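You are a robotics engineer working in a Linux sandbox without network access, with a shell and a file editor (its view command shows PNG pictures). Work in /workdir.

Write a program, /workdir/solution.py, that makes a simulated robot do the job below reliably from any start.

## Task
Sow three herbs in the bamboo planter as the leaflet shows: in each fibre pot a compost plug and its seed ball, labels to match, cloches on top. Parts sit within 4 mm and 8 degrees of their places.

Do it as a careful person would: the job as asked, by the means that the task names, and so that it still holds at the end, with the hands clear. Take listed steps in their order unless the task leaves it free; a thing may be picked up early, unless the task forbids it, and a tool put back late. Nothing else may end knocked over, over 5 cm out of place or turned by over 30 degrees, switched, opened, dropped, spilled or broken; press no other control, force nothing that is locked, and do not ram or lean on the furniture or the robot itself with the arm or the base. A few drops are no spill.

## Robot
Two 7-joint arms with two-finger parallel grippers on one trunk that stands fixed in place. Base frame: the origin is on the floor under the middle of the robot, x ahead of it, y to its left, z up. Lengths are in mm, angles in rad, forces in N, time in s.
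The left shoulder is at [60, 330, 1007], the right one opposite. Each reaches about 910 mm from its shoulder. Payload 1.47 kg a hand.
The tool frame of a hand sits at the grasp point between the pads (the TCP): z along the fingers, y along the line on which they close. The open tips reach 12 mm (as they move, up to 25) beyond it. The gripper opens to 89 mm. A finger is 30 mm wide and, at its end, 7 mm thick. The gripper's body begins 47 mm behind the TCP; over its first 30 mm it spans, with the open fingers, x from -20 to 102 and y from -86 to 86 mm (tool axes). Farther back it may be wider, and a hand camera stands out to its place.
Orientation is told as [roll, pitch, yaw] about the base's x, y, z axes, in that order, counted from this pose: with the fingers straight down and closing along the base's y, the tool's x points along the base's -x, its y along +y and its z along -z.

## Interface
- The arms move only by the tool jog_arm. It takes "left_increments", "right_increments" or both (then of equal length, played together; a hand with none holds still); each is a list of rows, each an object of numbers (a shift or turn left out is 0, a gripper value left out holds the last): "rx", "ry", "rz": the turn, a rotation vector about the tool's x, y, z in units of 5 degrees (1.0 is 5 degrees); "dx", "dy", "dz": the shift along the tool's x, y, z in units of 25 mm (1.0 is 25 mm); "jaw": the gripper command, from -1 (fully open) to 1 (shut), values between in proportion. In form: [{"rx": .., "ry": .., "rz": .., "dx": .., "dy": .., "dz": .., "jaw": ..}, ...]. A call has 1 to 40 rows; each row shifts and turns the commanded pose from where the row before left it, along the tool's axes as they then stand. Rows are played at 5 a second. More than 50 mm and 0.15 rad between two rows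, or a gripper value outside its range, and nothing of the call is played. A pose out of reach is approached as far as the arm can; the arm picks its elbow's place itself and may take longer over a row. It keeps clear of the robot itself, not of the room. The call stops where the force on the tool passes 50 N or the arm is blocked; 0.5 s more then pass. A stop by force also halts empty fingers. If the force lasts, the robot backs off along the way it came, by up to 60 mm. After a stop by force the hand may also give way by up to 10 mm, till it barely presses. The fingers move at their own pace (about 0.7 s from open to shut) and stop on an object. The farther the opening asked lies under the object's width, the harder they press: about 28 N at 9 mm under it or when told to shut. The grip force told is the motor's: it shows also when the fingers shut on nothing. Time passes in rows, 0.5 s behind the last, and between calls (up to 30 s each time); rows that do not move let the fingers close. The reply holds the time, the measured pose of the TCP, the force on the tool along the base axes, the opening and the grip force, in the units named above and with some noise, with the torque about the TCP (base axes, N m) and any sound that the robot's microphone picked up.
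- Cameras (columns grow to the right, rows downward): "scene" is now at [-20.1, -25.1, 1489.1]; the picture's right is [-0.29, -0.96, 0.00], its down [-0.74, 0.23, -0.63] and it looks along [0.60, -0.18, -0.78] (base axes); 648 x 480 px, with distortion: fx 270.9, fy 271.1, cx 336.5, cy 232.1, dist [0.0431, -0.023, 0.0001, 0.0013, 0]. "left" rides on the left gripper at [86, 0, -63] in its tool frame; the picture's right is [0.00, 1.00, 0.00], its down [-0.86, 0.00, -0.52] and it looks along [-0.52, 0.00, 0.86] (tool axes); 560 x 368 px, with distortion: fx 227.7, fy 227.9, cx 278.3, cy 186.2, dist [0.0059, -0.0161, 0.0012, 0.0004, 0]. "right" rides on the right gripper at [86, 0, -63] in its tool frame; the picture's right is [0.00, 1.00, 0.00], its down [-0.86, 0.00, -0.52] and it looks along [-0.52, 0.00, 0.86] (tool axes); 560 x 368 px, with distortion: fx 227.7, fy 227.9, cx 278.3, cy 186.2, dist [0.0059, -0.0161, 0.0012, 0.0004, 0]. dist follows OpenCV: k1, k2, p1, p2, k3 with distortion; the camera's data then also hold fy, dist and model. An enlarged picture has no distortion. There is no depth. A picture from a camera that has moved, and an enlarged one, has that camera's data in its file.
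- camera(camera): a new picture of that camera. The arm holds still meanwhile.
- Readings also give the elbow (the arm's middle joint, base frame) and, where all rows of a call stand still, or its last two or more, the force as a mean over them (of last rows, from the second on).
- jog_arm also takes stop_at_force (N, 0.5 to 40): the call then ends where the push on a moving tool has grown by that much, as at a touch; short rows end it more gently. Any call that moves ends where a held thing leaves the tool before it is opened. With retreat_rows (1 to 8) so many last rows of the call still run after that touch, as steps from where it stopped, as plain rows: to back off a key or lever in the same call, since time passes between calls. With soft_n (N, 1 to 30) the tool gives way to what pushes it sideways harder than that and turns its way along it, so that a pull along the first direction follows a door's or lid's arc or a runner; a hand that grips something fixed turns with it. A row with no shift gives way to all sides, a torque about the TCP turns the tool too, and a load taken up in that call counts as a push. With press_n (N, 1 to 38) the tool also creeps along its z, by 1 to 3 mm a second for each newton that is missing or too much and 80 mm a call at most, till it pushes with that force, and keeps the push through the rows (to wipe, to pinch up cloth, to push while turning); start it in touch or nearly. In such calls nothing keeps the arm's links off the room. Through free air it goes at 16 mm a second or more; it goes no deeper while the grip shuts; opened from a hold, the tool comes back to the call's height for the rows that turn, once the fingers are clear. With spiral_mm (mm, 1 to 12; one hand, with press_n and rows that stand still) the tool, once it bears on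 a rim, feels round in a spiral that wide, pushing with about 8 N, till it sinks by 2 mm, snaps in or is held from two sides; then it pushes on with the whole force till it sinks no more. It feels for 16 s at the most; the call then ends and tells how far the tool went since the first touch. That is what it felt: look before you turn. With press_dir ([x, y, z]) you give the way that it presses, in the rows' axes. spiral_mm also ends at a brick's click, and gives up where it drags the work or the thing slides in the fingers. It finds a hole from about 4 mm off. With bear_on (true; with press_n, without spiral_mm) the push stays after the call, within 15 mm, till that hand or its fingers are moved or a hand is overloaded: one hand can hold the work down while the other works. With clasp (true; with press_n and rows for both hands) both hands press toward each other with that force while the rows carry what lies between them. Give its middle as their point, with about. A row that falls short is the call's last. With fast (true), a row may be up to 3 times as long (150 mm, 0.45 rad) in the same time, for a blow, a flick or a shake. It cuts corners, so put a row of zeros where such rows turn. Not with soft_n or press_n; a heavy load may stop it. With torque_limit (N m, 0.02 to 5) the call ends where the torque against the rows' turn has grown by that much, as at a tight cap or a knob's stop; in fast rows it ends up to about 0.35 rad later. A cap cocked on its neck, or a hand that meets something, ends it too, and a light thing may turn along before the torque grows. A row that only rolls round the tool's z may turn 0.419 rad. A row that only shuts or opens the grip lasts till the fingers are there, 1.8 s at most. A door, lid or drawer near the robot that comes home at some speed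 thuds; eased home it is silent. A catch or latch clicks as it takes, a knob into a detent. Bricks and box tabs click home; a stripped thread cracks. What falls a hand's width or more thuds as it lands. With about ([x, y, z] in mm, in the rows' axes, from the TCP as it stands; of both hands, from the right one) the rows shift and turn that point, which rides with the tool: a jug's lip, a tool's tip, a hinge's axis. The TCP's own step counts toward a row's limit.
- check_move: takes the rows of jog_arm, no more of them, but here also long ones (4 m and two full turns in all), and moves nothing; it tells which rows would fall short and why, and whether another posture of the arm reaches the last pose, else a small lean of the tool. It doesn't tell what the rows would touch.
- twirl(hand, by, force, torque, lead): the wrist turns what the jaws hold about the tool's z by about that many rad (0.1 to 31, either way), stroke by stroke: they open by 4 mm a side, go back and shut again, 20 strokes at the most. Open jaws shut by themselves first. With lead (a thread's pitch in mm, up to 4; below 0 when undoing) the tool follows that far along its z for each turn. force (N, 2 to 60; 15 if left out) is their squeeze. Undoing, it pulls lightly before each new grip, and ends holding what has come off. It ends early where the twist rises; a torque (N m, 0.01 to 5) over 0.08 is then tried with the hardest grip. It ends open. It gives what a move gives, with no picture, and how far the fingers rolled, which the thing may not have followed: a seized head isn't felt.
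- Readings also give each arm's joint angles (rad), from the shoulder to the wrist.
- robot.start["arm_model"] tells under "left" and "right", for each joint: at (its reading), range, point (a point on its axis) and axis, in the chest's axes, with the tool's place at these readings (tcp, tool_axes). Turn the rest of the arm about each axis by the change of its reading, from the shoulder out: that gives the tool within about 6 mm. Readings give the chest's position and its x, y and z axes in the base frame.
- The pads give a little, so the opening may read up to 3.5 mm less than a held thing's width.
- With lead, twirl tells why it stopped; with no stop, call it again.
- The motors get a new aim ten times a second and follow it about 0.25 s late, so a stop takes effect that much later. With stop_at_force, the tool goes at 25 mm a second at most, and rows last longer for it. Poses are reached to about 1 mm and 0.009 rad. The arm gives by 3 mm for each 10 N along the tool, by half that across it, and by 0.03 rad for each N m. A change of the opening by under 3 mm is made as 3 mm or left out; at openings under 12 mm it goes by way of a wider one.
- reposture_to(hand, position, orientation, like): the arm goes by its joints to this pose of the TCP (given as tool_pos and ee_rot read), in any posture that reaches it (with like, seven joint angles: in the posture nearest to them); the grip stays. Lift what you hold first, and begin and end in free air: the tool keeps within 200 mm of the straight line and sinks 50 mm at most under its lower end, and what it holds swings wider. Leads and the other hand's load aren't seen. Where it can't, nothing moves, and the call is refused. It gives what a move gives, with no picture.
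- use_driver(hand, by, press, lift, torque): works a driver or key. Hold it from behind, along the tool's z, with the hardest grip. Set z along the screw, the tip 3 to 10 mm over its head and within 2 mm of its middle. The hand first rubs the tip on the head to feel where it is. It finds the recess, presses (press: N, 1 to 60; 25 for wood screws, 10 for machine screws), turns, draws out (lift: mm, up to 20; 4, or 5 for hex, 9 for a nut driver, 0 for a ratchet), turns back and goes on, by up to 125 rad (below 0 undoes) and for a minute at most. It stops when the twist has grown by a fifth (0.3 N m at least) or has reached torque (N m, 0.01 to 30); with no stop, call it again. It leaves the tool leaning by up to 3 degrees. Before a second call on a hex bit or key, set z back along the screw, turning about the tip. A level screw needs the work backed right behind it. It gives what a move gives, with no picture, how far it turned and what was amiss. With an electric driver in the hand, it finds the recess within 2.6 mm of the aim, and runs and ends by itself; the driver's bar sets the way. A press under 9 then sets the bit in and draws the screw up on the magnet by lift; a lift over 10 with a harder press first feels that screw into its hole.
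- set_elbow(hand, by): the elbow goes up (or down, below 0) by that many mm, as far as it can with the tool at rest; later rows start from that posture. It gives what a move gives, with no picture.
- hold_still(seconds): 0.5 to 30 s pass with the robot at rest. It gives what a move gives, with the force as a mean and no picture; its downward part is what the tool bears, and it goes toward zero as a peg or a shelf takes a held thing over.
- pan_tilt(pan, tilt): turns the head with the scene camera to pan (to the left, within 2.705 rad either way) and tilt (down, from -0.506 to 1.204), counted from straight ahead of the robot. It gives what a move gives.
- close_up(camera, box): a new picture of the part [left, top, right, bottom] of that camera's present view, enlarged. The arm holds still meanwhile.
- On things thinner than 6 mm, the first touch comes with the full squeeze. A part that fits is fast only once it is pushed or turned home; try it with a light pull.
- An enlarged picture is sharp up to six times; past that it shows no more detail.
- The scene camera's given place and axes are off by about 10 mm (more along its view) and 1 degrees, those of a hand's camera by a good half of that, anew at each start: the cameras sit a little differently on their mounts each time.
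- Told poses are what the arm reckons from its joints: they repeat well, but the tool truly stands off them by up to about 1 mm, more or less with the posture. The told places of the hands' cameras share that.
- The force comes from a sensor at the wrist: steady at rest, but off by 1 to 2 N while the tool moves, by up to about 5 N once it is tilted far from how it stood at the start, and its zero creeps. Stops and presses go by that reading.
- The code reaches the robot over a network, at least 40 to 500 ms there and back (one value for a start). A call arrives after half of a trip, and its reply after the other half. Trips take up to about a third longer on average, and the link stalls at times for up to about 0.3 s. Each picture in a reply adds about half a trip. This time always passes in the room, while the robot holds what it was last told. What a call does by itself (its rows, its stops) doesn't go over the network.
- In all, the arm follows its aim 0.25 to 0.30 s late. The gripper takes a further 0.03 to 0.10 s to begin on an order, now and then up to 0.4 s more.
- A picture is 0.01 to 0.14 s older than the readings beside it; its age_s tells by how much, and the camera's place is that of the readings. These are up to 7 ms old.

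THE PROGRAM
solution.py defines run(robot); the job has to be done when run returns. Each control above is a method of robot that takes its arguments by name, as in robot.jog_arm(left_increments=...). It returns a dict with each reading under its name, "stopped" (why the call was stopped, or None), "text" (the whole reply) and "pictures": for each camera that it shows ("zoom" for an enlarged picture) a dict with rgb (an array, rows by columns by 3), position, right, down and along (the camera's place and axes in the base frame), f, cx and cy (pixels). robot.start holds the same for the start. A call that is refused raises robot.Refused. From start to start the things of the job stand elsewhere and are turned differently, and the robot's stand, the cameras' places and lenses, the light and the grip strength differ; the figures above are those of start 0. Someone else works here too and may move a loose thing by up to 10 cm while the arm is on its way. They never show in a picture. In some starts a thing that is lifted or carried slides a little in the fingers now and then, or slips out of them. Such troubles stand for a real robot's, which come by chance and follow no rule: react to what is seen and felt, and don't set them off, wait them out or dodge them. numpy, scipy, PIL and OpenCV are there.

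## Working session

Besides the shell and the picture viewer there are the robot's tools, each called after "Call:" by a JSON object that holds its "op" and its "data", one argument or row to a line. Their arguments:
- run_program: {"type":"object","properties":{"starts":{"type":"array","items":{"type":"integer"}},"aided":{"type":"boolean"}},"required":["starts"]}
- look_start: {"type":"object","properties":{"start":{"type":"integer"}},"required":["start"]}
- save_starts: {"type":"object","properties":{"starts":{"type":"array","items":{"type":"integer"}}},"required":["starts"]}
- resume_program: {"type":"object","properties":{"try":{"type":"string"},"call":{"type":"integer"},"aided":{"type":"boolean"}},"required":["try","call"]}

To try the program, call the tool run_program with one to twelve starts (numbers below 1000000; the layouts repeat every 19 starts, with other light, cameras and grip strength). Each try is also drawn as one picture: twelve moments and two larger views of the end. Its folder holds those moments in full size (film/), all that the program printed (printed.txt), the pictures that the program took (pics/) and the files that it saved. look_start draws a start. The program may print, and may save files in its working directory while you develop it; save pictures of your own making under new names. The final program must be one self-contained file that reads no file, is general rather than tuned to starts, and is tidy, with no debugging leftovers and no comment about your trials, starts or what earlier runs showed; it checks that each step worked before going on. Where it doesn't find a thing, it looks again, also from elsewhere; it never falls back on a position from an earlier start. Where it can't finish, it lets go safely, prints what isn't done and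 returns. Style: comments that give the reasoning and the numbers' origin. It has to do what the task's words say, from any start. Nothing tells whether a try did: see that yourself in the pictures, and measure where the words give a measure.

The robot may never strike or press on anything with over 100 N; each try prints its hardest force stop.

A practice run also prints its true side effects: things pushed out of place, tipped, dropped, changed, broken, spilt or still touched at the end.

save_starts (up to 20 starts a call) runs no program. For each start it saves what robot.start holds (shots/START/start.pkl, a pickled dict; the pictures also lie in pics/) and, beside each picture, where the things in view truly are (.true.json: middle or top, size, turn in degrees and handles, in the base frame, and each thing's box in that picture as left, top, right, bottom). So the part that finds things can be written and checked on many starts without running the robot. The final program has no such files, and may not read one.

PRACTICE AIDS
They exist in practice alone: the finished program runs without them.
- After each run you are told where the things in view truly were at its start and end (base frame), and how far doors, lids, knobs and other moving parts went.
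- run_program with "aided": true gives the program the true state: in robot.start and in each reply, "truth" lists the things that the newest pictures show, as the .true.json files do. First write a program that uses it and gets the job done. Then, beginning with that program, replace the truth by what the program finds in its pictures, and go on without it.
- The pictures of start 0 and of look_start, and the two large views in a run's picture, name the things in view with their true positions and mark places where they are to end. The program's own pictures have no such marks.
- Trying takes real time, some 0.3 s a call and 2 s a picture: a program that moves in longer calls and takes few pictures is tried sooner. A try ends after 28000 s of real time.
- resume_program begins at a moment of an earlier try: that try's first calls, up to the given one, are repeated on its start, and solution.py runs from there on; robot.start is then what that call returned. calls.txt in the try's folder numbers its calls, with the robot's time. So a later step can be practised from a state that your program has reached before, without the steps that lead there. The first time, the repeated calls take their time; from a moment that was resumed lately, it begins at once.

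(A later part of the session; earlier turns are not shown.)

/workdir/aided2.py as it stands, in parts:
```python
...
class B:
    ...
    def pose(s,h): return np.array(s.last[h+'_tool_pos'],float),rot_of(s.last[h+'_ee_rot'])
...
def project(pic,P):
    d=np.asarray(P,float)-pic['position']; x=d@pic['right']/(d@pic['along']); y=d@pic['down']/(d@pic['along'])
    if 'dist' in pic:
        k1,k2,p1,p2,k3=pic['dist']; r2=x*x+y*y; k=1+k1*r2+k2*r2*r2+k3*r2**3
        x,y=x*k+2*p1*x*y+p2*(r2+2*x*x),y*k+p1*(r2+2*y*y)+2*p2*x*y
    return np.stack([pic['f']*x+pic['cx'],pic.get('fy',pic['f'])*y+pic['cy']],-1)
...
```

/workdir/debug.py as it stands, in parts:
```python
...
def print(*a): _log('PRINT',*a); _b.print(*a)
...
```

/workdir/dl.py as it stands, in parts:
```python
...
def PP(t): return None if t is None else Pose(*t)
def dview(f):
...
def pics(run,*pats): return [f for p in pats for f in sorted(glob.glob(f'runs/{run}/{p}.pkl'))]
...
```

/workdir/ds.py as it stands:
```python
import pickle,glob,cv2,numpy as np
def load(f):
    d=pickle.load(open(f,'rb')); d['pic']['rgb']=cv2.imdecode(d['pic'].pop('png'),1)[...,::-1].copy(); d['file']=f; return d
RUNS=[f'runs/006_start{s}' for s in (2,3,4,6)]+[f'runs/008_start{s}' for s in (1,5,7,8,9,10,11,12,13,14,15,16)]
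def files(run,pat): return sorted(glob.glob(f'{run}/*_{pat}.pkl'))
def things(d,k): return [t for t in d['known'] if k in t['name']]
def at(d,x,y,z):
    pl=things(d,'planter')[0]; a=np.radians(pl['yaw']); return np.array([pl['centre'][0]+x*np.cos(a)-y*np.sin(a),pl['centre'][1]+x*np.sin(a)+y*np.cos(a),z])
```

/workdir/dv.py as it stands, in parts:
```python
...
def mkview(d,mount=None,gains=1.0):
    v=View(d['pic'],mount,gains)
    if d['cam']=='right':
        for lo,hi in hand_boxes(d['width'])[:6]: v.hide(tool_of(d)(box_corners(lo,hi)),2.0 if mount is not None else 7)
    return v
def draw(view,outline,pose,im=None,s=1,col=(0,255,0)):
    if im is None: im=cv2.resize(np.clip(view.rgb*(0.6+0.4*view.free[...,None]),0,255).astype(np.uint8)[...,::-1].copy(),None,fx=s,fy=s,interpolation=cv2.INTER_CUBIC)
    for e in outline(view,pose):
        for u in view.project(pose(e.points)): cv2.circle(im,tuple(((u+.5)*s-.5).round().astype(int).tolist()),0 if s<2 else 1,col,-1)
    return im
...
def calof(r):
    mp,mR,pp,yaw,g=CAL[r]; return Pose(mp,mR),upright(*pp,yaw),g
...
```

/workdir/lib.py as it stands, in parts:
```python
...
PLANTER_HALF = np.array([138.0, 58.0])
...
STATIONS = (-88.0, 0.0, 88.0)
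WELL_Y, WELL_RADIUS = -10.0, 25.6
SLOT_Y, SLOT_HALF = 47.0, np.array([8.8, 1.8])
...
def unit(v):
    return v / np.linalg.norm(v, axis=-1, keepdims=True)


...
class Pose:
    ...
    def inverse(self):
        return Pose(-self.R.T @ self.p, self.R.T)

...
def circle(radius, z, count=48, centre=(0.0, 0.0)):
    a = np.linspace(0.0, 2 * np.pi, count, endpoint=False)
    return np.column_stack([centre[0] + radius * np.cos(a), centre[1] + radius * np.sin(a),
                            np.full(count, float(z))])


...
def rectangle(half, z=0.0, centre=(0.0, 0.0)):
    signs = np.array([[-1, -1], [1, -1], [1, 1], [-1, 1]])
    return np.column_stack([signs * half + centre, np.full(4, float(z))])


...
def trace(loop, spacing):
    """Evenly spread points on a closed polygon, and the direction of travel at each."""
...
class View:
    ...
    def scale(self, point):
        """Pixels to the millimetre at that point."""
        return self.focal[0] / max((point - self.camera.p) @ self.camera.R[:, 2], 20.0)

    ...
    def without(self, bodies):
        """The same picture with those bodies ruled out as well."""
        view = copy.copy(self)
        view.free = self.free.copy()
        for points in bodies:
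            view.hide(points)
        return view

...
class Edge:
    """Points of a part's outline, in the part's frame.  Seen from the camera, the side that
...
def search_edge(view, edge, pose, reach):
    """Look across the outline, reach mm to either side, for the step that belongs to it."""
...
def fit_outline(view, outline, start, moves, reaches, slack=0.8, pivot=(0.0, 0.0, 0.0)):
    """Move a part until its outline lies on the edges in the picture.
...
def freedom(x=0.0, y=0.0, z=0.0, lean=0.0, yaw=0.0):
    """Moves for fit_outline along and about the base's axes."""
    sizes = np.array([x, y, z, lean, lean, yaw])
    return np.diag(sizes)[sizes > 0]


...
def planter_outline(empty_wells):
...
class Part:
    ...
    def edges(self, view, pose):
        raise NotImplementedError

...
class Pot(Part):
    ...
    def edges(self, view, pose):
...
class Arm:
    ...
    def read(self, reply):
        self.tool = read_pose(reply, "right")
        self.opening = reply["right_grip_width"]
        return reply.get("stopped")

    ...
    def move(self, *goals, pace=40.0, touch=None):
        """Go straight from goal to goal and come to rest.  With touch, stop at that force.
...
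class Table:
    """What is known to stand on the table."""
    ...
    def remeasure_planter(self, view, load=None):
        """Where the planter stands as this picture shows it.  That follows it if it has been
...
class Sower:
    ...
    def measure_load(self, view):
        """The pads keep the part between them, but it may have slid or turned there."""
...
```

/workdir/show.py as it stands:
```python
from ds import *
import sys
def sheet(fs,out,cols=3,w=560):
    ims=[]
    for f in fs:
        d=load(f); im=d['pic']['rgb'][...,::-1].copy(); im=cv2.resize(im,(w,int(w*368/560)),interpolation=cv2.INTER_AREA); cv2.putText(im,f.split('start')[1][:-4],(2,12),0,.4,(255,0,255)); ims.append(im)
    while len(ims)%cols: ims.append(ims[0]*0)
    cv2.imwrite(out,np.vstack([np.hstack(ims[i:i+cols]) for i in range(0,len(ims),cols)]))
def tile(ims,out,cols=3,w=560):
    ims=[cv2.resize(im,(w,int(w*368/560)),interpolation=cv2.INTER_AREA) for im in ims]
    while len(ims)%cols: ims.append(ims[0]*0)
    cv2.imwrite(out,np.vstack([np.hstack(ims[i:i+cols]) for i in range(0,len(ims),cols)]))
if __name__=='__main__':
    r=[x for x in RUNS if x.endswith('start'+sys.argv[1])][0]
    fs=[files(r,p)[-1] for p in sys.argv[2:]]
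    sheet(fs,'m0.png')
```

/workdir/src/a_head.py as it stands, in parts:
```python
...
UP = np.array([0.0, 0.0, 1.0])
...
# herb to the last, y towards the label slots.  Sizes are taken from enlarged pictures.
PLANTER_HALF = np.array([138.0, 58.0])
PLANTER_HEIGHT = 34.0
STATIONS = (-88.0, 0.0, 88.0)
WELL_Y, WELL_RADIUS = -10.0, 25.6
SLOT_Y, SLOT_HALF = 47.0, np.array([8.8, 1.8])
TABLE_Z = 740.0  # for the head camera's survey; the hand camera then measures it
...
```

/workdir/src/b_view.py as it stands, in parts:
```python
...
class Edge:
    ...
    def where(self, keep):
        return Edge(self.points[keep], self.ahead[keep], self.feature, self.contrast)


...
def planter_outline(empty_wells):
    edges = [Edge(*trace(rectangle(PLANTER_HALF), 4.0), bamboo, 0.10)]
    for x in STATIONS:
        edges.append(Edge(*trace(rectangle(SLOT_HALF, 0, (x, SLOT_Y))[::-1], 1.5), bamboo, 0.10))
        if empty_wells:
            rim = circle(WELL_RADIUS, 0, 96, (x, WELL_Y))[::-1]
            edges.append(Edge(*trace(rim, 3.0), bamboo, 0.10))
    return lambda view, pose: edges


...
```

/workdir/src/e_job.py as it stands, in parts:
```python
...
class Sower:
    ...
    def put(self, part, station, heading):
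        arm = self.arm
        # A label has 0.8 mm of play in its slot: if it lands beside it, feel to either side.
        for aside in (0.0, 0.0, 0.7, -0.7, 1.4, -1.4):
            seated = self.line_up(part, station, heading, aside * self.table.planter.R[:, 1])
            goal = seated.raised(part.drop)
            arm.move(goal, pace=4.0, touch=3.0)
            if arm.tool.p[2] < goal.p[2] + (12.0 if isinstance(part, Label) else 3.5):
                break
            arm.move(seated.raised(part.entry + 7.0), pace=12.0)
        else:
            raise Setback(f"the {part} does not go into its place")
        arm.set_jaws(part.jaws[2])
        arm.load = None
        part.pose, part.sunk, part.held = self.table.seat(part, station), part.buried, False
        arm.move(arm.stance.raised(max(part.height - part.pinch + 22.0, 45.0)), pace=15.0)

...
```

View /workdir/m0.png

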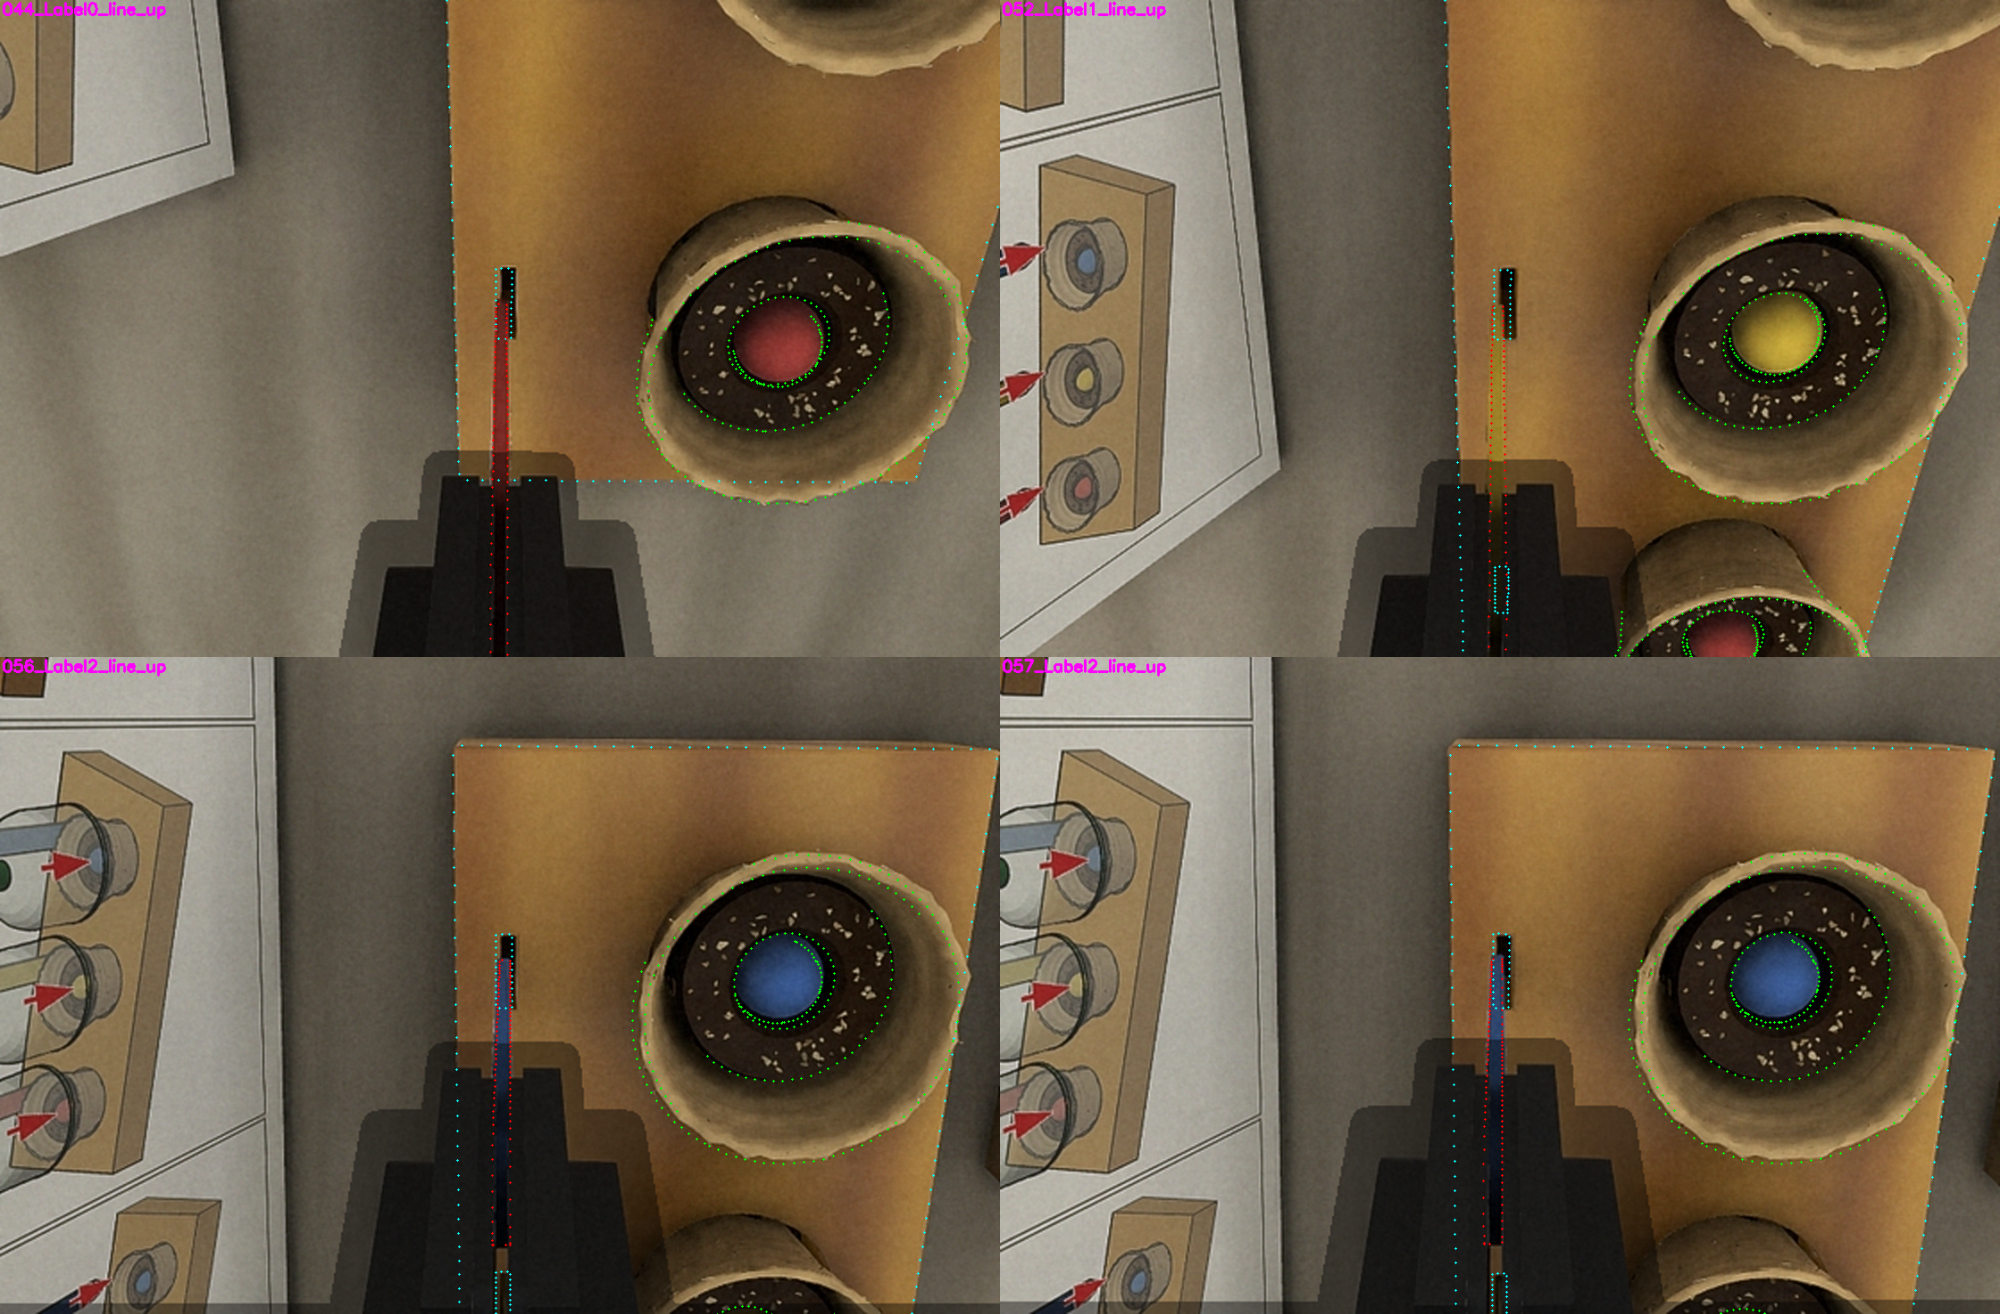

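```bash
cd /workdir && cat > t_slot.py <<'E'
from dl import *
fs=pics('012_start0','*Label*line_up')
ims=[]
for f in [fs[i] for i in (0,1,2,3,6,7,8,9,10,13,14,15)]:
    d,v=dview(f)
    T=Table(PP(d['planter'])); T.parts=d['P']
    class A: pass
    s=Sower.__new__(Sower); s.arm=A(); s.arm.tool=PP(d['pose']); s.arm.grip=PP(d['grip']); s.arm.load=[p for p in d['P'] if p.held][0]; s.table=T
    s.measure_load(v); T.remeasure_planter(v)
    st=int(f.split('Label')[1][0]); p=s.arm.load
    S=8
    c=v.project(T.planter([STATIONS[st],47,0])).astype(int)
    im=draw(v,planter_outline(False),T.planter,None,S,(255,255,0)); draw(v,p.outline,p.pose,im,S,(0,255,0))
    im=im[(c[1]-40)*S:(c[1]+50)*S,(c[0]-30)*S:(c[0]+30)*S].copy()
    loc=T.planter.inverse()(p.pose.p)-[STATIONS[st],47,0]
    cv2.putText(im,f.split('/')[-1][:3]+str(loc.round(1)),(2,24),0,.8,(255,255,255),2)
    ims.append(cv2.resize(im,(320,480),interpolation=cv2.INTER_AREA))
cv2.imwrite('m0.png',np.vstack([np.hstack(ims[:6]),np.hstack(ims[6:])]))
E
python t_slot.py; grep -n -i "label" aided2.py | head -20
```

```text
133:    jobs=[('pot',None,k) for k in (1,0,-1)]+[('plug',None,k) for k in (1,0,-1)]+[('ball',c,k) for c,k in(('red',-1),('yellow',0),('blue',1))]+[('label',c,k) for c,k in(('red',-1),('yellow',0),('blue',1))]+[('cloche',None,k) for k in (1,0,-1)]
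144:                    wo,wg,wr,hz,dep={'pot':(78,53,70,58,16),'plug':(60,39,52,43,6),'ball':(34,13,24,9,4),'label':(20,0,16,93,20),'cloche':(44,10,40,66,0)}[kind]
146:                    dest=at(88*k,47 if kind=='label' else -10,tipz-foot+{'pot':748,'plug':751,'ball':782,'label':748,'cloche':774}[kind])
147:                    if kind=='label': yaw=t['yaw']+180
150:                    g=np.array([*p[:2],tipz]); up={'pot':75,'plug':85,'ball':100,'label':100,'cloche':60}[kind]
155:                    b.look(name+'_pre',P=p+[0,0,15],w=200 if kind!='label' else 140)
157:                    b.go(G+[0,0,dep+22]); b.look(name+'_near',P=p+[0,0,15],w=200 if kind!='label' else 140)
163:                dest[:2]=at(88*k,47 if kind=='label' else -10)[:2]
164:                Dd=dest-down(yaw2,pitch)@tip; hov={'pot':40,'plug':62,'ball':45,'label':32,'cloche':42}[kind]
169:                b.go(Dd+[0,0,hov]); b.look(name+'_hold',P=at(88*k,47 if kind=='label' else -10,800),w=140 if kind=='label' else 250); h2=b.inhand(j)
170:                if kind=='label': b.look(name+'_holdscene','scene',at(88*k,47,810),108)
173:                off=at(88*k,47 if kind=='label' else -10)-t['centre']; off[2]=0
174:                if kind=='label' or np.linalg.norm(off)<1.5: off*=0
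179:                b.grip(wr); b.go(Dd+[0,0,80]); b.look(name+'_in',P=at(88*k,47 if kind=='label' else -10,800),w=200); b.held=None
180:                e=np.array(t['centre'])-at(88*k,47 if kind=='label' else -10)
```

View /workdir/m0.png

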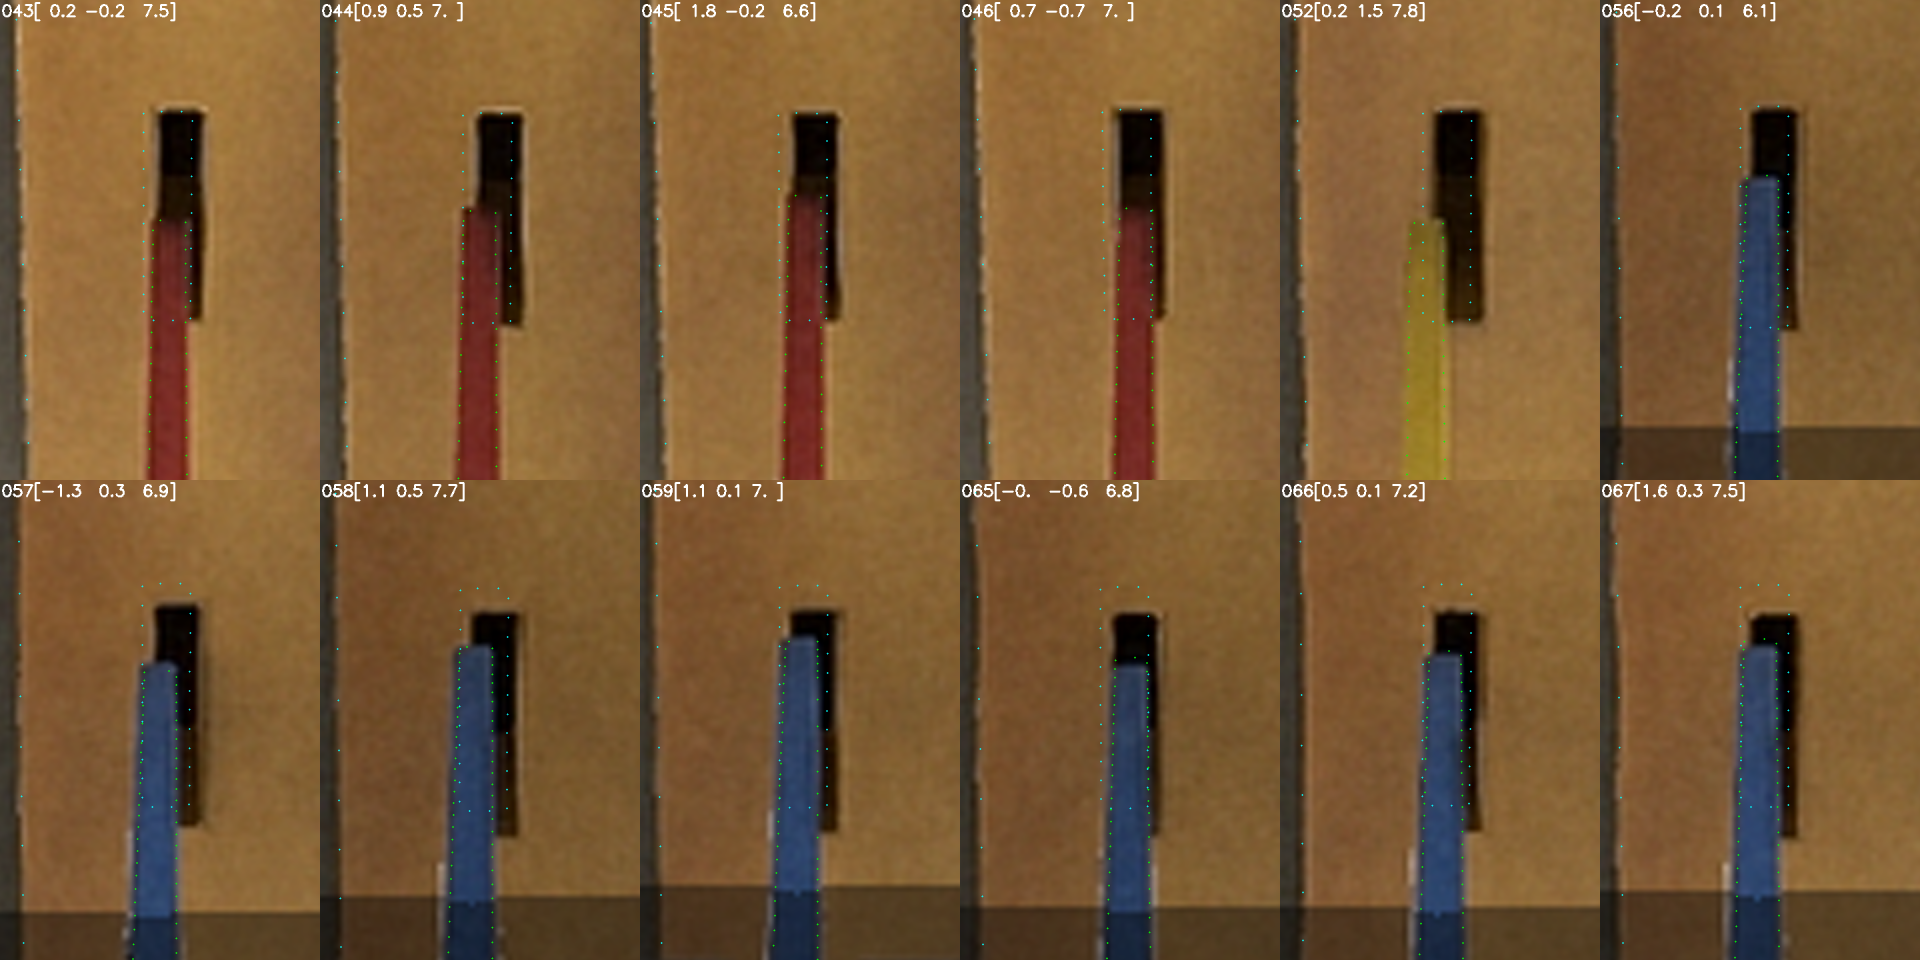

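```bash
cd /workdir && cat > t_geo.py <<'E'
from dl import *
rows=[]
items=[]
for f in pics('012_start0','*survey')[2:]+pics('012_start0','*Pot*line_up','*Ball*inspect'):
    d,v=dview(f); 
    if d['pic']['f']<300 or d['cam']!='right': continue
    d0,_=dview(pics('012_start0','*Ball*inspect')[0])
    v.camera=v.told@PP(d0['mount'])
    items.append((v.without([p.pose(p.body) for p in d['P']]),PP(d0['planter']),'survey' in f))
for r in RUNS[:10]:
    m,pl,g=calof(r)
    fs=[f for f in sorted(glob.glob(r+'/*.pkl'))][:14]
    for f in fs:
        d=load(f)
        if d['cam']=='right' and d['pic']['f']>300 and 'pot' not in f: items.append((mkview(d,m,g),pl,True))
print(len(items))
for v,pl,empty in items:
    fit=fit_outline(v,planter_outline(empty),pl,freedom(3,3,1,0.3,1),(5,3,1.5,1))
    if fit.match<0.6: continue
    P=fit.pose; eye=P.inverse()(v.camera.p)
    def off(pts,feat=bamboo):
        e=Edge(*pts,feat,0.1); found,n,good,seen=search_edge(v,e,P,2.0)
        if good.sum()<3: return np.nan
        px=v.project(P(e.points)); out=np.cross(e.ahead,[0,0,1.])
        k=((v.project(P(e.points+out))-px)*n).sum(1)
        return np.median((((found-px)*n).sum(1)/k)[good])
    def seg(a,b):
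        a,b=np.array([*a,0.]),np.array([*b,0.]); t=np.linspace(.15,.85,30)[:,None]; return a+t*(b-a),np.tile(unit(b-a),(30,1))
    R=rectangle(PLANTER_HALF)[:,:2]
    r=[off(seg(R[i],R[(i+1)%4])) for i in range(4)]
    S=[]
    for x in STATIONS:
        Q=rectangle(SLOT_HALF,0,(x,SLOT_Y))[::-1,:2]; S.append([off(seg(Q[i],Q[(i+1)%4])) for i in range(4)])
    W=[]
    if empty:
        for x in STATIONS:
            p,a=trace(circle(WELL_RADIUS,0,96,(x,WELL_Y))[::-1],1.); c=p[:,:2]-[x,WELL_Y]
            W.append([off((p[m],a[m])) for m in (c[:,1]>22,c[:,0]>22,c[:,1]<-22,c[:,0]<-22)])
    else: W=[[np.nan]*4]
    import warnings; warnings.simplefilter('ignore')
    rows.append(np.r_[r,np.nanmean(S,0),np.nanmean(W,0)]); print(eye.round(),rows[-1].round(1),round(v.scale(P.p),1))
print('front right back left | slot +y +x -y -x (inward +) | well +y +x -y -x'); print(np.nanmedian(rows,0))
E
python t_geo.py | tail -40
```

```text
[ 90. -14. 247.] [-0.4  nan  0.6  0.   0.2 -0.1 -0.6 -0.1  0.4 -0.2 -0.1 -0. ] 1.6
[ -5.   9. 323.] [-0.4  0.   0.6  0.1  0.4 -0.3 -0.8 -0.   0.6  0.4 -0.5  0.2] 1.3
[  -3. -139.  238.] [-0.4  0.   0.7  0.   0.2 -0.  -0.5  0.2  0.2 -0.2 -0.7 -0.2] 1.5
[ -2. -60. 304.] [-0.3  0.   0.5  0.   0.3  0.1 -0.6  0.1  0.3 -0.1 -0.5  0.1] 1.4
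[ 88. -22. 240.] [-0.2  nan  0.7  0.1  0.3 -0.1 -0.6  0.2  0.5 -0.2 -0.4  0. ] 1.7
[  3.   9. 314.] [-0.1  0.   0.3  0.1  0.8 -0.2 -1.   0.1  1.   0.  -0.8  0.3] 1.3
[   1. -150.  252.] [-0.5  0.   0.7  0.   0.2 -0.  -0.6  0.1  0.1 -0.1 -0.5 -0.1] 1.4
[  2. -67. 321.] [-0.3  0.   0.9  0.1  0.2  0.  -0.3  0.2 -0.1 -0.  -0.2  0.2] 1.3
[ 96. -18. 255.] [-0.3  nan  0.8  0.1  0.2  0.  -0.4  0.   0.4 -0.1 -0.1  0.1] 1.6
[ -2.  11. 331.] [-0.2 -0.   0.4  0.1  0.8 -0.  -0.9  0.1  0.8  0.1 -0.8  0.1] 1.3
[   6. -141.  238.] [-0.4 -0.   0.6  0.   0.1 -0.1 -0.9 -0.1  0.2 -0.2 -0.8 -0.2] 1.5
[  7. -62. 307.] [-0.2  0.   0.4  0.   0.3 -0.1 -0.9 -0.1  0.5 -0.1 -0.8 -0.1] 1.4
[ 88. -11. 243.] [-0.1  nan  0.6 -0.   0.2 -0.2 -0.7 -0.2  0.4 -0.1 -0.4 -0.1] 1.6
[ -6.   5. 316.] [-0.1 -0.   0.   0.   0.6 -0.2 -1.4 -0.2  1.  -0.1 -1.   0.1] 1.3
[  -4. -148.  244.] [-0.3  0.   0.4  0.   0.3  0.1 -0.7  0.2  0.3 -0.2 -0.7 -0.1] 1.5
[ -5. -68. 311.] [-0.2  0.   0.8  0.1  0.1  0.  -0.4  0.2  0.2 -0.1 -0.3  0.1] 1.3
[ 94. -24. 247.] [-0.2  nan  0.8  0.1  0.2 -0.1 -0.4  0.1  0.6 -0.2 -0.4 -0.1] 1.6
[  8.   9. 323.] [ 0.  -0.1  0.1 -0.   1.  -0.4 -1.2  0.1  1.2 -0.  -0.7  0.5] 1.3
[   6. -150.  246.] [-0.6 -0.   0.8  0.1  0.1 -0.  -0.4  0.1  0.1 -0.2 -0.5 -0.1] 1.5
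[  5. -67. 316.] [-0.3  0.   0.8  0.1  0.2  0.1 -0.3  0.2  0.1  0.  -0.3  0. ] 1.3
[ 95. -14. 248.] [-0.7  nan  1.   0.1 -0.   0.  -0.2  0.1  0.  -0.1 -0.3 -0. ] 1.6
[ -3.  13. 326.] [-0.9 -0.1  1.1  0.1 -0.  -0.1 -0.1  0.2  0.2  0.1 -0.1  0.3] 1.3
[   3. -145.  239.] [-0.2  0.   0.2  0.   0.3 -0.1 -1.   0.1  0.4 -0.2 -0.9 -0.2] 1.5
[  3. -67. 308.] [-0.2 -0.   0.7  0.   0.1 -0.1 -0.5  0.1  0.1 -0.1 -0.4 -0.1] 1.3
[ 94. -16. 244.] [-0.1  nan  0.6 -0.   0.3 -0.1 -0.7 -0.1  0.3 -0.2 -0.4 -0.1] 1.6
[ -3.  14. 319.] [-0.6 -0.   0.6  0.   0.3 -0.1 -0.7  0.1  0.4 -0.1 -0.6  0.1] 1.3
[   7. -154.  253.] [-0.4  0.   0.7  0.   0.2  0.  -0.6  0.2  0.2 -0.1 -0.6 -0.1] 1.4
[  6. -70. 322.] [-0.3  0.   0.9  0.   0.   0.  -0.1  0.2 -0.   0.  -0.2  0.2] 1.3
[ 98. -13. 257.] [-0.2  nan  0.7  0.   0.3  0.1 -0.6  0.1  0.7 -0.1 -0.1 -0.1] 1.5
[ -4.  13. 334.] [-0.1 -0.   0.4  0.1  0.8  0.1 -1.   0.1  0.9  0.3 -0.7  0.2] 1.3
[  -5. -145.  239.] [-0.3  0.   0.6  0.   0.2 -0.  -0.5  0.2  0.2 -0.2 -0.8 -0.1] 1.5
[ -7. -69. 308.] [-0.2  0.   0.9  0.1  0.2  0.  -0.3  0.2 -0.  -0.1 -0.3  0.1] 1.3
[ 94. -23. 245.] [-0.4  nan  0.9  0.1  0.1 -0.1 -0.3  0.1  0.1 -0.1 -0.3 -0.1] 1.6
[  5.  13. 319.] [-0.8 -0.   0.9  0.1  0.  -0.1 -0.4  0.2  0.2  0.1 -0.2  0.4] 1.3
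[  -7. -138.  238.] [-0.7 -0.   0.7  0.   0.1  0.  -0.5  0.3  0.1 -0.1 -0.4  0. ] 1.5
[ -8. -61. 306.] [-0.3  0.   0.9  0.1  0.1  0.1 -0.4  0.2  0.2  0.  -0.2  0.2] 1.4
[ 87. -26. 241.] [-0.4  nan  1.   0.1  0.1 -0.  -0.2  0.3  0.1 -0.1 -0.1  0. ] 1.7
[  7.   4. 315.] [ 0.1 -0.   0.2 -0.   0.9  0.1 -1.1  0.2  1.2  0.2 -0.6  0.5] 1.3
front right back left | slot +y +x -y -x (inward +) | well +y +x -y -x
[-0.21  0.    0.62  0.05  0.23 -0.04 -0.65  0.11  0.33 -0.11 -0.44  0.01]
```

```bash
cd /workdir && sed -n 1,167p runs/012_start0/log.txt | grep -v "  move\|jaws" | cut -c1-200 | tail -85; ls runs/012_start0 | grep -v pkl
```

```text
[16 30s] misfit [0.4  2.03 0.45 1.24]
[16 30s] SURVEY [ 673.96 -209.32  774.51] -42.7 mount [  0.59   1.82 -12.81] [-0.27  0.7  -0.29] ['red', 'yellow', 'blue'] [ 854.64 -233.92  740.51] [('fibre pot', [474.0, -87.0, 741.0]), ('fibre pot'
[17 45s] PLAN fibre pot 2 [632.   7. 741.] pitch 0 135 137
[19 52s]   fit 11 fibre pot m 0.87 seen 1.00 d [ 0.64 -0.39 -0.07] tilt 0.0 | est-true [-0.65  1.11  0.95] tilt 0
[25 64s]   fit 12 fibre pot m 0.81 seen 0.68 d [-0.49  1.18  0.21] tilt 0.4 | est-true [0.1  0.6  0.61] tilt 0
[25 64s]   planter True [ 674.1  -209.33  774.51] -42.81
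[29 71s]   planter True [ 673.73 -209.57  774.51] -42.51
[29 71s]   fit 13 fibre pot m 0.90 seen 1.00 d [0.99 0.2  0.01] tilt 0.4 | est-true [-0.13  1.57  1.03] tilt 0
[29 71s] INSPECT fibre pot 2 1.02 [0.77 0.67] 0.4
[30 73s] PLAN fibre pot 1 [474. -87. 741.] pitch 0 105 137
[32 76s]   fit 14 fibre pot m 0.88 seen 1.00 d [ 0.28  0.43 -0.03] tilt 0.0 | est-true [-0.29  1.03  1.02] tilt 0
[38 88s]   fit 15 fibre pot m 0.91 seen 0.67 d [-0.74  1.06 -0.07] tilt 0.7 | est-true [-0.26  1.07  0.93] tilt 0
[38 88s]   planter True [ 674.08 -208.86  774.51] -42.82
[44 98s]   planter True [ 673.98 -208.79  774.51] -42.79
[44 98s]   fit 16 fibre pot m 0.88 seen 1.00 d [1.52 0.13 0.01] tilt 0.8 | est-true [-0.3   1.6   1.02] tilt 0
[44 98s] INSPECT fibre pot 1 1.54 [1.3  0.83] 0.8
[45 99s] PLAN fibre pot 0 [ 418. -158.  741.] pitch 0 135 137
[47 103s]   fit 17 fibre pot m 0.88 seen 1.00 d [-2.77 -0.44 -0.09] tilt 0.0 | est-true [0.14 0.6  0.93] tilt 0
[49 105s]   fit 18 fibre pot m 0.85 seen 1.00 d [-0.1  -0.08 -0.09] tilt 0.0 | est-true [0.04 0.52 0.84] tilt 0
[55 116s]   fit 19 fibre pot m 0.85 seen 0.68 d [-0.68  0.41  0.24] tilt 0.2 | est-true [-0.13  0.49  0.72] tilt 0
[55 116s]   planter True [ 674.36 -208.9   774.51] -42.79
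[59 122s]   planter True [ 674.05 -208.82  774.51] -42.74
[59 122s]   fit 20 fibre pot m 0.88 seen 1.00 d [ 0.51 -0.97 -0.03] tilt 0.4 | est-true [-0.    1.42  0.98] tilt 0
[59 122s] INSPECT fibre pot 0 1.19 [ 1.04 -0.58] 0.4
[60 124s] PLAN compost plug 2 [472.  26. 741.] pitch 0 135 137
[62 127s]   fit 21 compost plug m 1.00 seen 1.00 d [-2.25  1.78  0.33] tilt 0.0 | est-true [-1.25  0.6   1.34] tilt 0
[64 129s]   fit 22 compost plug m 0.99 seen 1.00 d [ 0.45 -0.22  0.28] tilt 0.0 | est-true [-0.8   0.38  1.62] tilt 0
[69 140s]   fit 23 compost plug m 0.99 seen 0.82 d [-0.27  0.01  0.58] tilt 0.5 | est-true [0.17 0.47 1.56] tilt 1
[69 140s]   planter True [ 674.21 -209.44  774.51] -42.81
[73 147s]   planter True [ 674.23 -209.36  774.51] -42.72
[73 147s]   fit 24 compost plug m 0.86 seen 1.00 d [ 1.68 -3.02  0.  ] tilt 0.4 | est-true [-0.1   1.48  1.01] tilt 0
[73 147s] INSPECT compost plug 2 3.59 [ 3.43 -1.07] 0.4
[74 149s] PLAN compost plug 1 [403. -30. 741.] pitch 0 135 137
[76 153s]   fit 25 compost plug m 1.00 seen 1.00 d [ 0.24 -0.09  0.34] tilt 0.0 | est-true [-0.47  0.9   1.36] tilt 0
[81 163s]   fit 26 compost plug m 1.00 seen 0.82 d [-0.03  0.74  1.02] tilt 0.3 | est-true [0.5  0.69 1.69] tilt 0
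[81 163s]   planter True [ 674.37 -209.1   774.51] -42.83
[86 172s]   planter True [ 674.02 -208.93  774.51] -42.85
[86 172s]   fit 27 compost plug m 0.91 seen 1.00 d [ 1.35 -0.28  0.04] tilt 0.7 | est-true [-0.23  1.3   1.05] tilt 0
[86 172s] INSPECT compost plug 1 1.61 [1.44 0.73] 0.7
[87 174s] PLAN compost plug 0 [336. -94. 741.] pitch 0 135 137
[89 178s]   fit 28 compost plug m 1.00 seen 1.00 d [ 1.4  -0.21  0.26] tilt 0.0 | est-true [0.01 0.37 1.26] tilt 0
[94 188s]   fit 29 compost plug m 0.97 seen 0.82 d [-0.32  0.55  0.65] tilt 0.3 | est-true [0.33 0.5  1.62] tilt 1
[94 188s]   planter True [ 674.27 -209.09  774.51] -42.84
[98 195s]   planter True [ 674.28 -208.66  774.51] -42.77
[98 195s]   fit 30 compost plug m 0.96 seen 1.00 d [ 0.11 -0.39  0.04] tilt 0.6 | est-true [-0.89  1.16  1.05] tilt 0
[98 195s] INSPECT compost plug 0 0.63 [ 0.57 -0.28] 0.6
[99 197s] PLAN blue seed ball 2 [ 507. -296.  753.] pitch 0 135 137
[101 200s]   fit 31 blue seed ball m 1.00 seen 1.00 d [-0.79  0.46 -0.08] tilt 0.0 | est-true [0.04 1.12 0.43] tilt 0
[106 210s]   fit 32 blue seed ball m 1.00 seen 0.43 d [-0.48  0.94 -0.09] tilt 0.2 | est-true [-0.74  0.86  0.12] tilt 2
[106 210s]   planter True [ 674.47 -209.22  774.51] -42.91
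[112 219s]   planter True [ 674.42 -209.28  774.51] -42.85
[112 219s]   fit 33 blue seed ball m 0.98 seen 1.00 d [ 2.8  -2.2  -0.03] tilt 0.0 | est-true [-1.06  1.34  0.48] tilt 1
[112 219s] INSPECT blue seed ball 2 3.56 [3.55 0.29] 0.0
[113 221s] PLAN yellow seed ball 1 [ 466. -267.  753.] pitch 0 135 137
[115 224s]   fit 34 yellow seed ball m 1.00 seen 1.00 d [0.04 1.56 0.01] tilt 0.0 | est-true [-0.69  1.41  0.54] tilt 1
[117 226s]   fit 35 yellow seed ball m 1.00 seen 1.00 d [ 0.25 -0.22  0.01] tilt 0.0 | est-true [-0.44  1.19  0.55] tilt 1
[122 236s]   fit 36 yellow seed ball m 1.00 seen 0.41 d [-0.89  0.34  0.4 ] tilt 0.0 | est-true [-0.06  0.54  0.77] tilt 2
[122 236s]   planter True [ 674.13 -209.    774.51] -42.99
[126 242s]   planter True [ 674.23 -208.88  774.51] -42.87
[126 242s]   fit 37 yellow seed ball m 1.00 seen 1.00 d [ 2.65 -1.31 -0.03] tilt 0.0 | est-true [0.08 1.48 0.48] tilt 2
[126 242s] INSPECT yellow seed ball 1 2.96 [2.83 0.84] 0.0
[127 244s] PLAN red seed ball 0 [ 547. -327.  752.] pitch 0 135 137
[129 247s]   fit 38 red seed ball m 1.00 seen 1.00 d [-0.3   1.58 -0.02] tilt 0.0 | est-true [-0.08  1.05  0.47] tilt 1
[131 249s]   fit 39 red seed ball m 1.00 seen 1.00 d [ 0.26 -0.11 -0.03] tilt 0.0 | est-true [0.19 0.94 0.44] tilt 1
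[136 258s]   fit 40 red seed ball m 1.00 seen 0.41 d [-0.63  0.57  0.46] tilt 0.6 | est-true [-0.55  1.26 -0.14] tilt 1
[136 258s]   planter True [ 674.04 -208.8   774.51] -42.79
[140 264s]   planter True [ 674.06 -209.02  774.51] -42.82
[140 264s]   fit 41 red seed ball m 0.80 seen 1.00 d [-0.45 -0.07  0.01] tilt 0.0 | est-true [-0.73  1.39  0.52] tilt 2
[140 264s] INSPECT red seed ball 0 0.45 [-0.28 -0.36] 0.0
calls.txt
film
film.png
log.txt
pics
printed.txt
solution.py
```

```bash
cd /workdir && python - <<'E'
from ds import *
from show import tile
ims=[]
for r in RUNS:
    fs=sorted(glob.glob(r+'/*pot*_pre.pkl'))
    d=load(fs[0]); ims.append(d['pic']['rgb'][...,::-1].copy())
tile(ims,'m0.png',4,420)
E
```

```text
(no output)
```

View /workdir/m0.png

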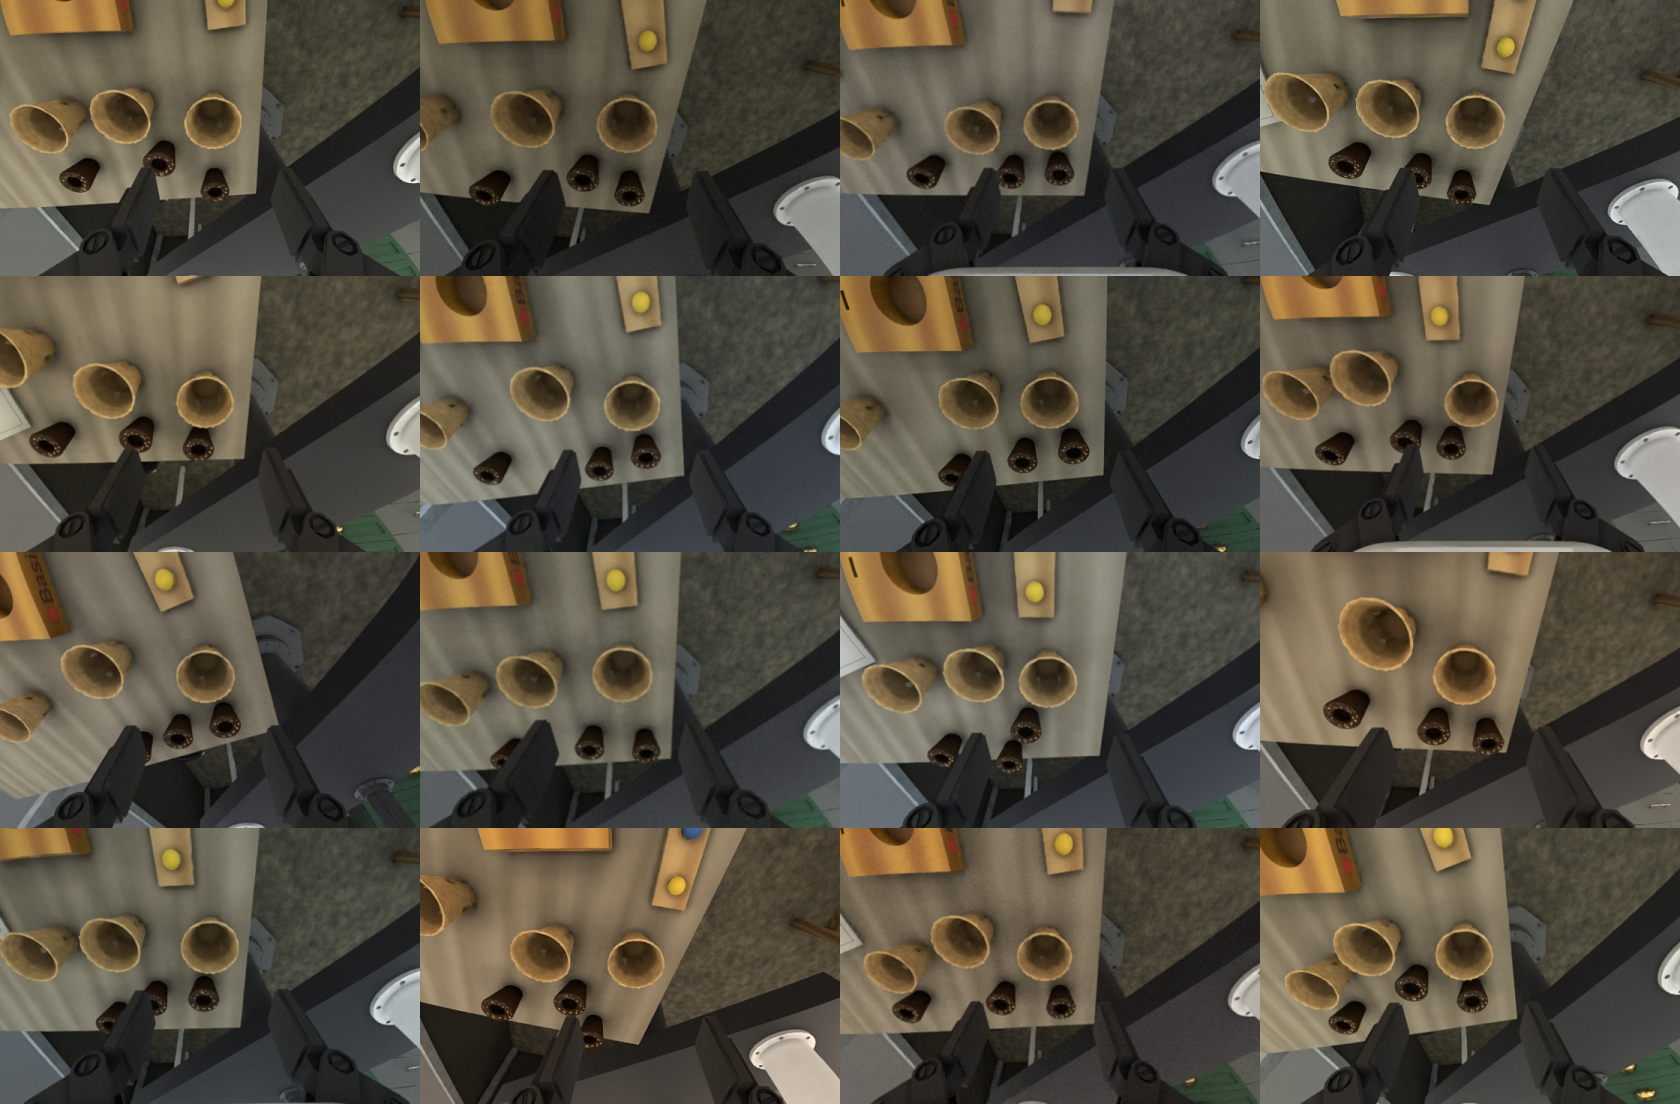

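```bash
cd /workdir && python - <<'E'
import re
def sub(f,a,b):
    s=open(f).read(); assert s.count(a)==1,(f,a,s.count(a)); open(f,'w').write(s.replace(a,b))
sub('src/a_head.py','WELL_Y, WELL_RADIUS = -10.0, 25.6\nSLOT_Y, SLOT_HALF = 47.0, np.array([8.8, 1.8])','WELL_Y, WELL_RADIUS = -10.8, 25.6\nSLOT_Y, SLOT_HALF = 46.15, np.array([8.8, 1.8])')
sub('src/a_head.py','np.array([138.0, 58.0])','np.array([138.0, 58.15])')
sub('src/b_view.py','''    edges = [Edge(*trace(rectangle(PLANTER_HALF), 4.0), bamboo, 0.10)]
    for x in STATIONS:
        edges.append(Edge(*trace(rectangle(SLOT_HALF, 0, (x, SLOT_Y))[::-1], 1.5), bamboo, 0.10))
        if empty_wells:
            rim = circle(WELL_RADIUS, 0, 96, (x, WELL_Y))[::-1]
            edges.append(Edge(*trace(rim, 3.0), bamboo, 0.10))
    return lambda view, pose: edges
''','''    border = Edge(*trace(rectangle(PLANTER_HALF), 4.0), bamboo, 0.10)
    holes = [Edge(*trace(rectangle(SLOT_HALF, 0, (x, SLOT_Y))[::-1], 1.0), bamboo, 0.10)
             for x in STATIONS]
    if empty_wells:
        holes += [Edge(*trace(circle(WELL_RADIUS, 0, 96, (x, WELL_Y))[::-1], 3.0), bamboo, 0.10)
                  for x in STATIONS]

    def outline(view, pose):
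        # A side that shows as a narrow strip would be taken for a part of the top.
        eye = pose.inverse()(view.camera.p)
        strip = ((eye - border.points) * np.cross(border.ahead, UP)).sum(axis=1) \\
            * PLANTER_HEIGHT / eye[2]
        return [border.where((strip < 0.0) | (strip > 5.0))] + holes

    return outline
''')
sub('src/e_job.py','''            arm.move(goal, pace=4.0, touch=3.0)
            if arm.tool.p[2] < goal.p[2] + (12.0 if isinstance(part, Label) else 3.5):
                break
''','''            arm.move(goal, pace=4.0, touch=3.0)
            short = arm.tool.p[2] - goal.p[2]
            if short < 3.5:
                break
            if isinstance(part, Label) and short < part.entry - 3.5:
                arm.move(goal, pace=4.0, touch=8.0)  # its point is in, and rubs on the slot's end
                break
''')
E
python t_slot.py && python t_geo.py | tail -1
```

```text
[-0.07 -0.01  0.01  0.04 -0.16 -0.04 -0.22  0.09 -0.03 -0.08 -0.18 -0.02]
```

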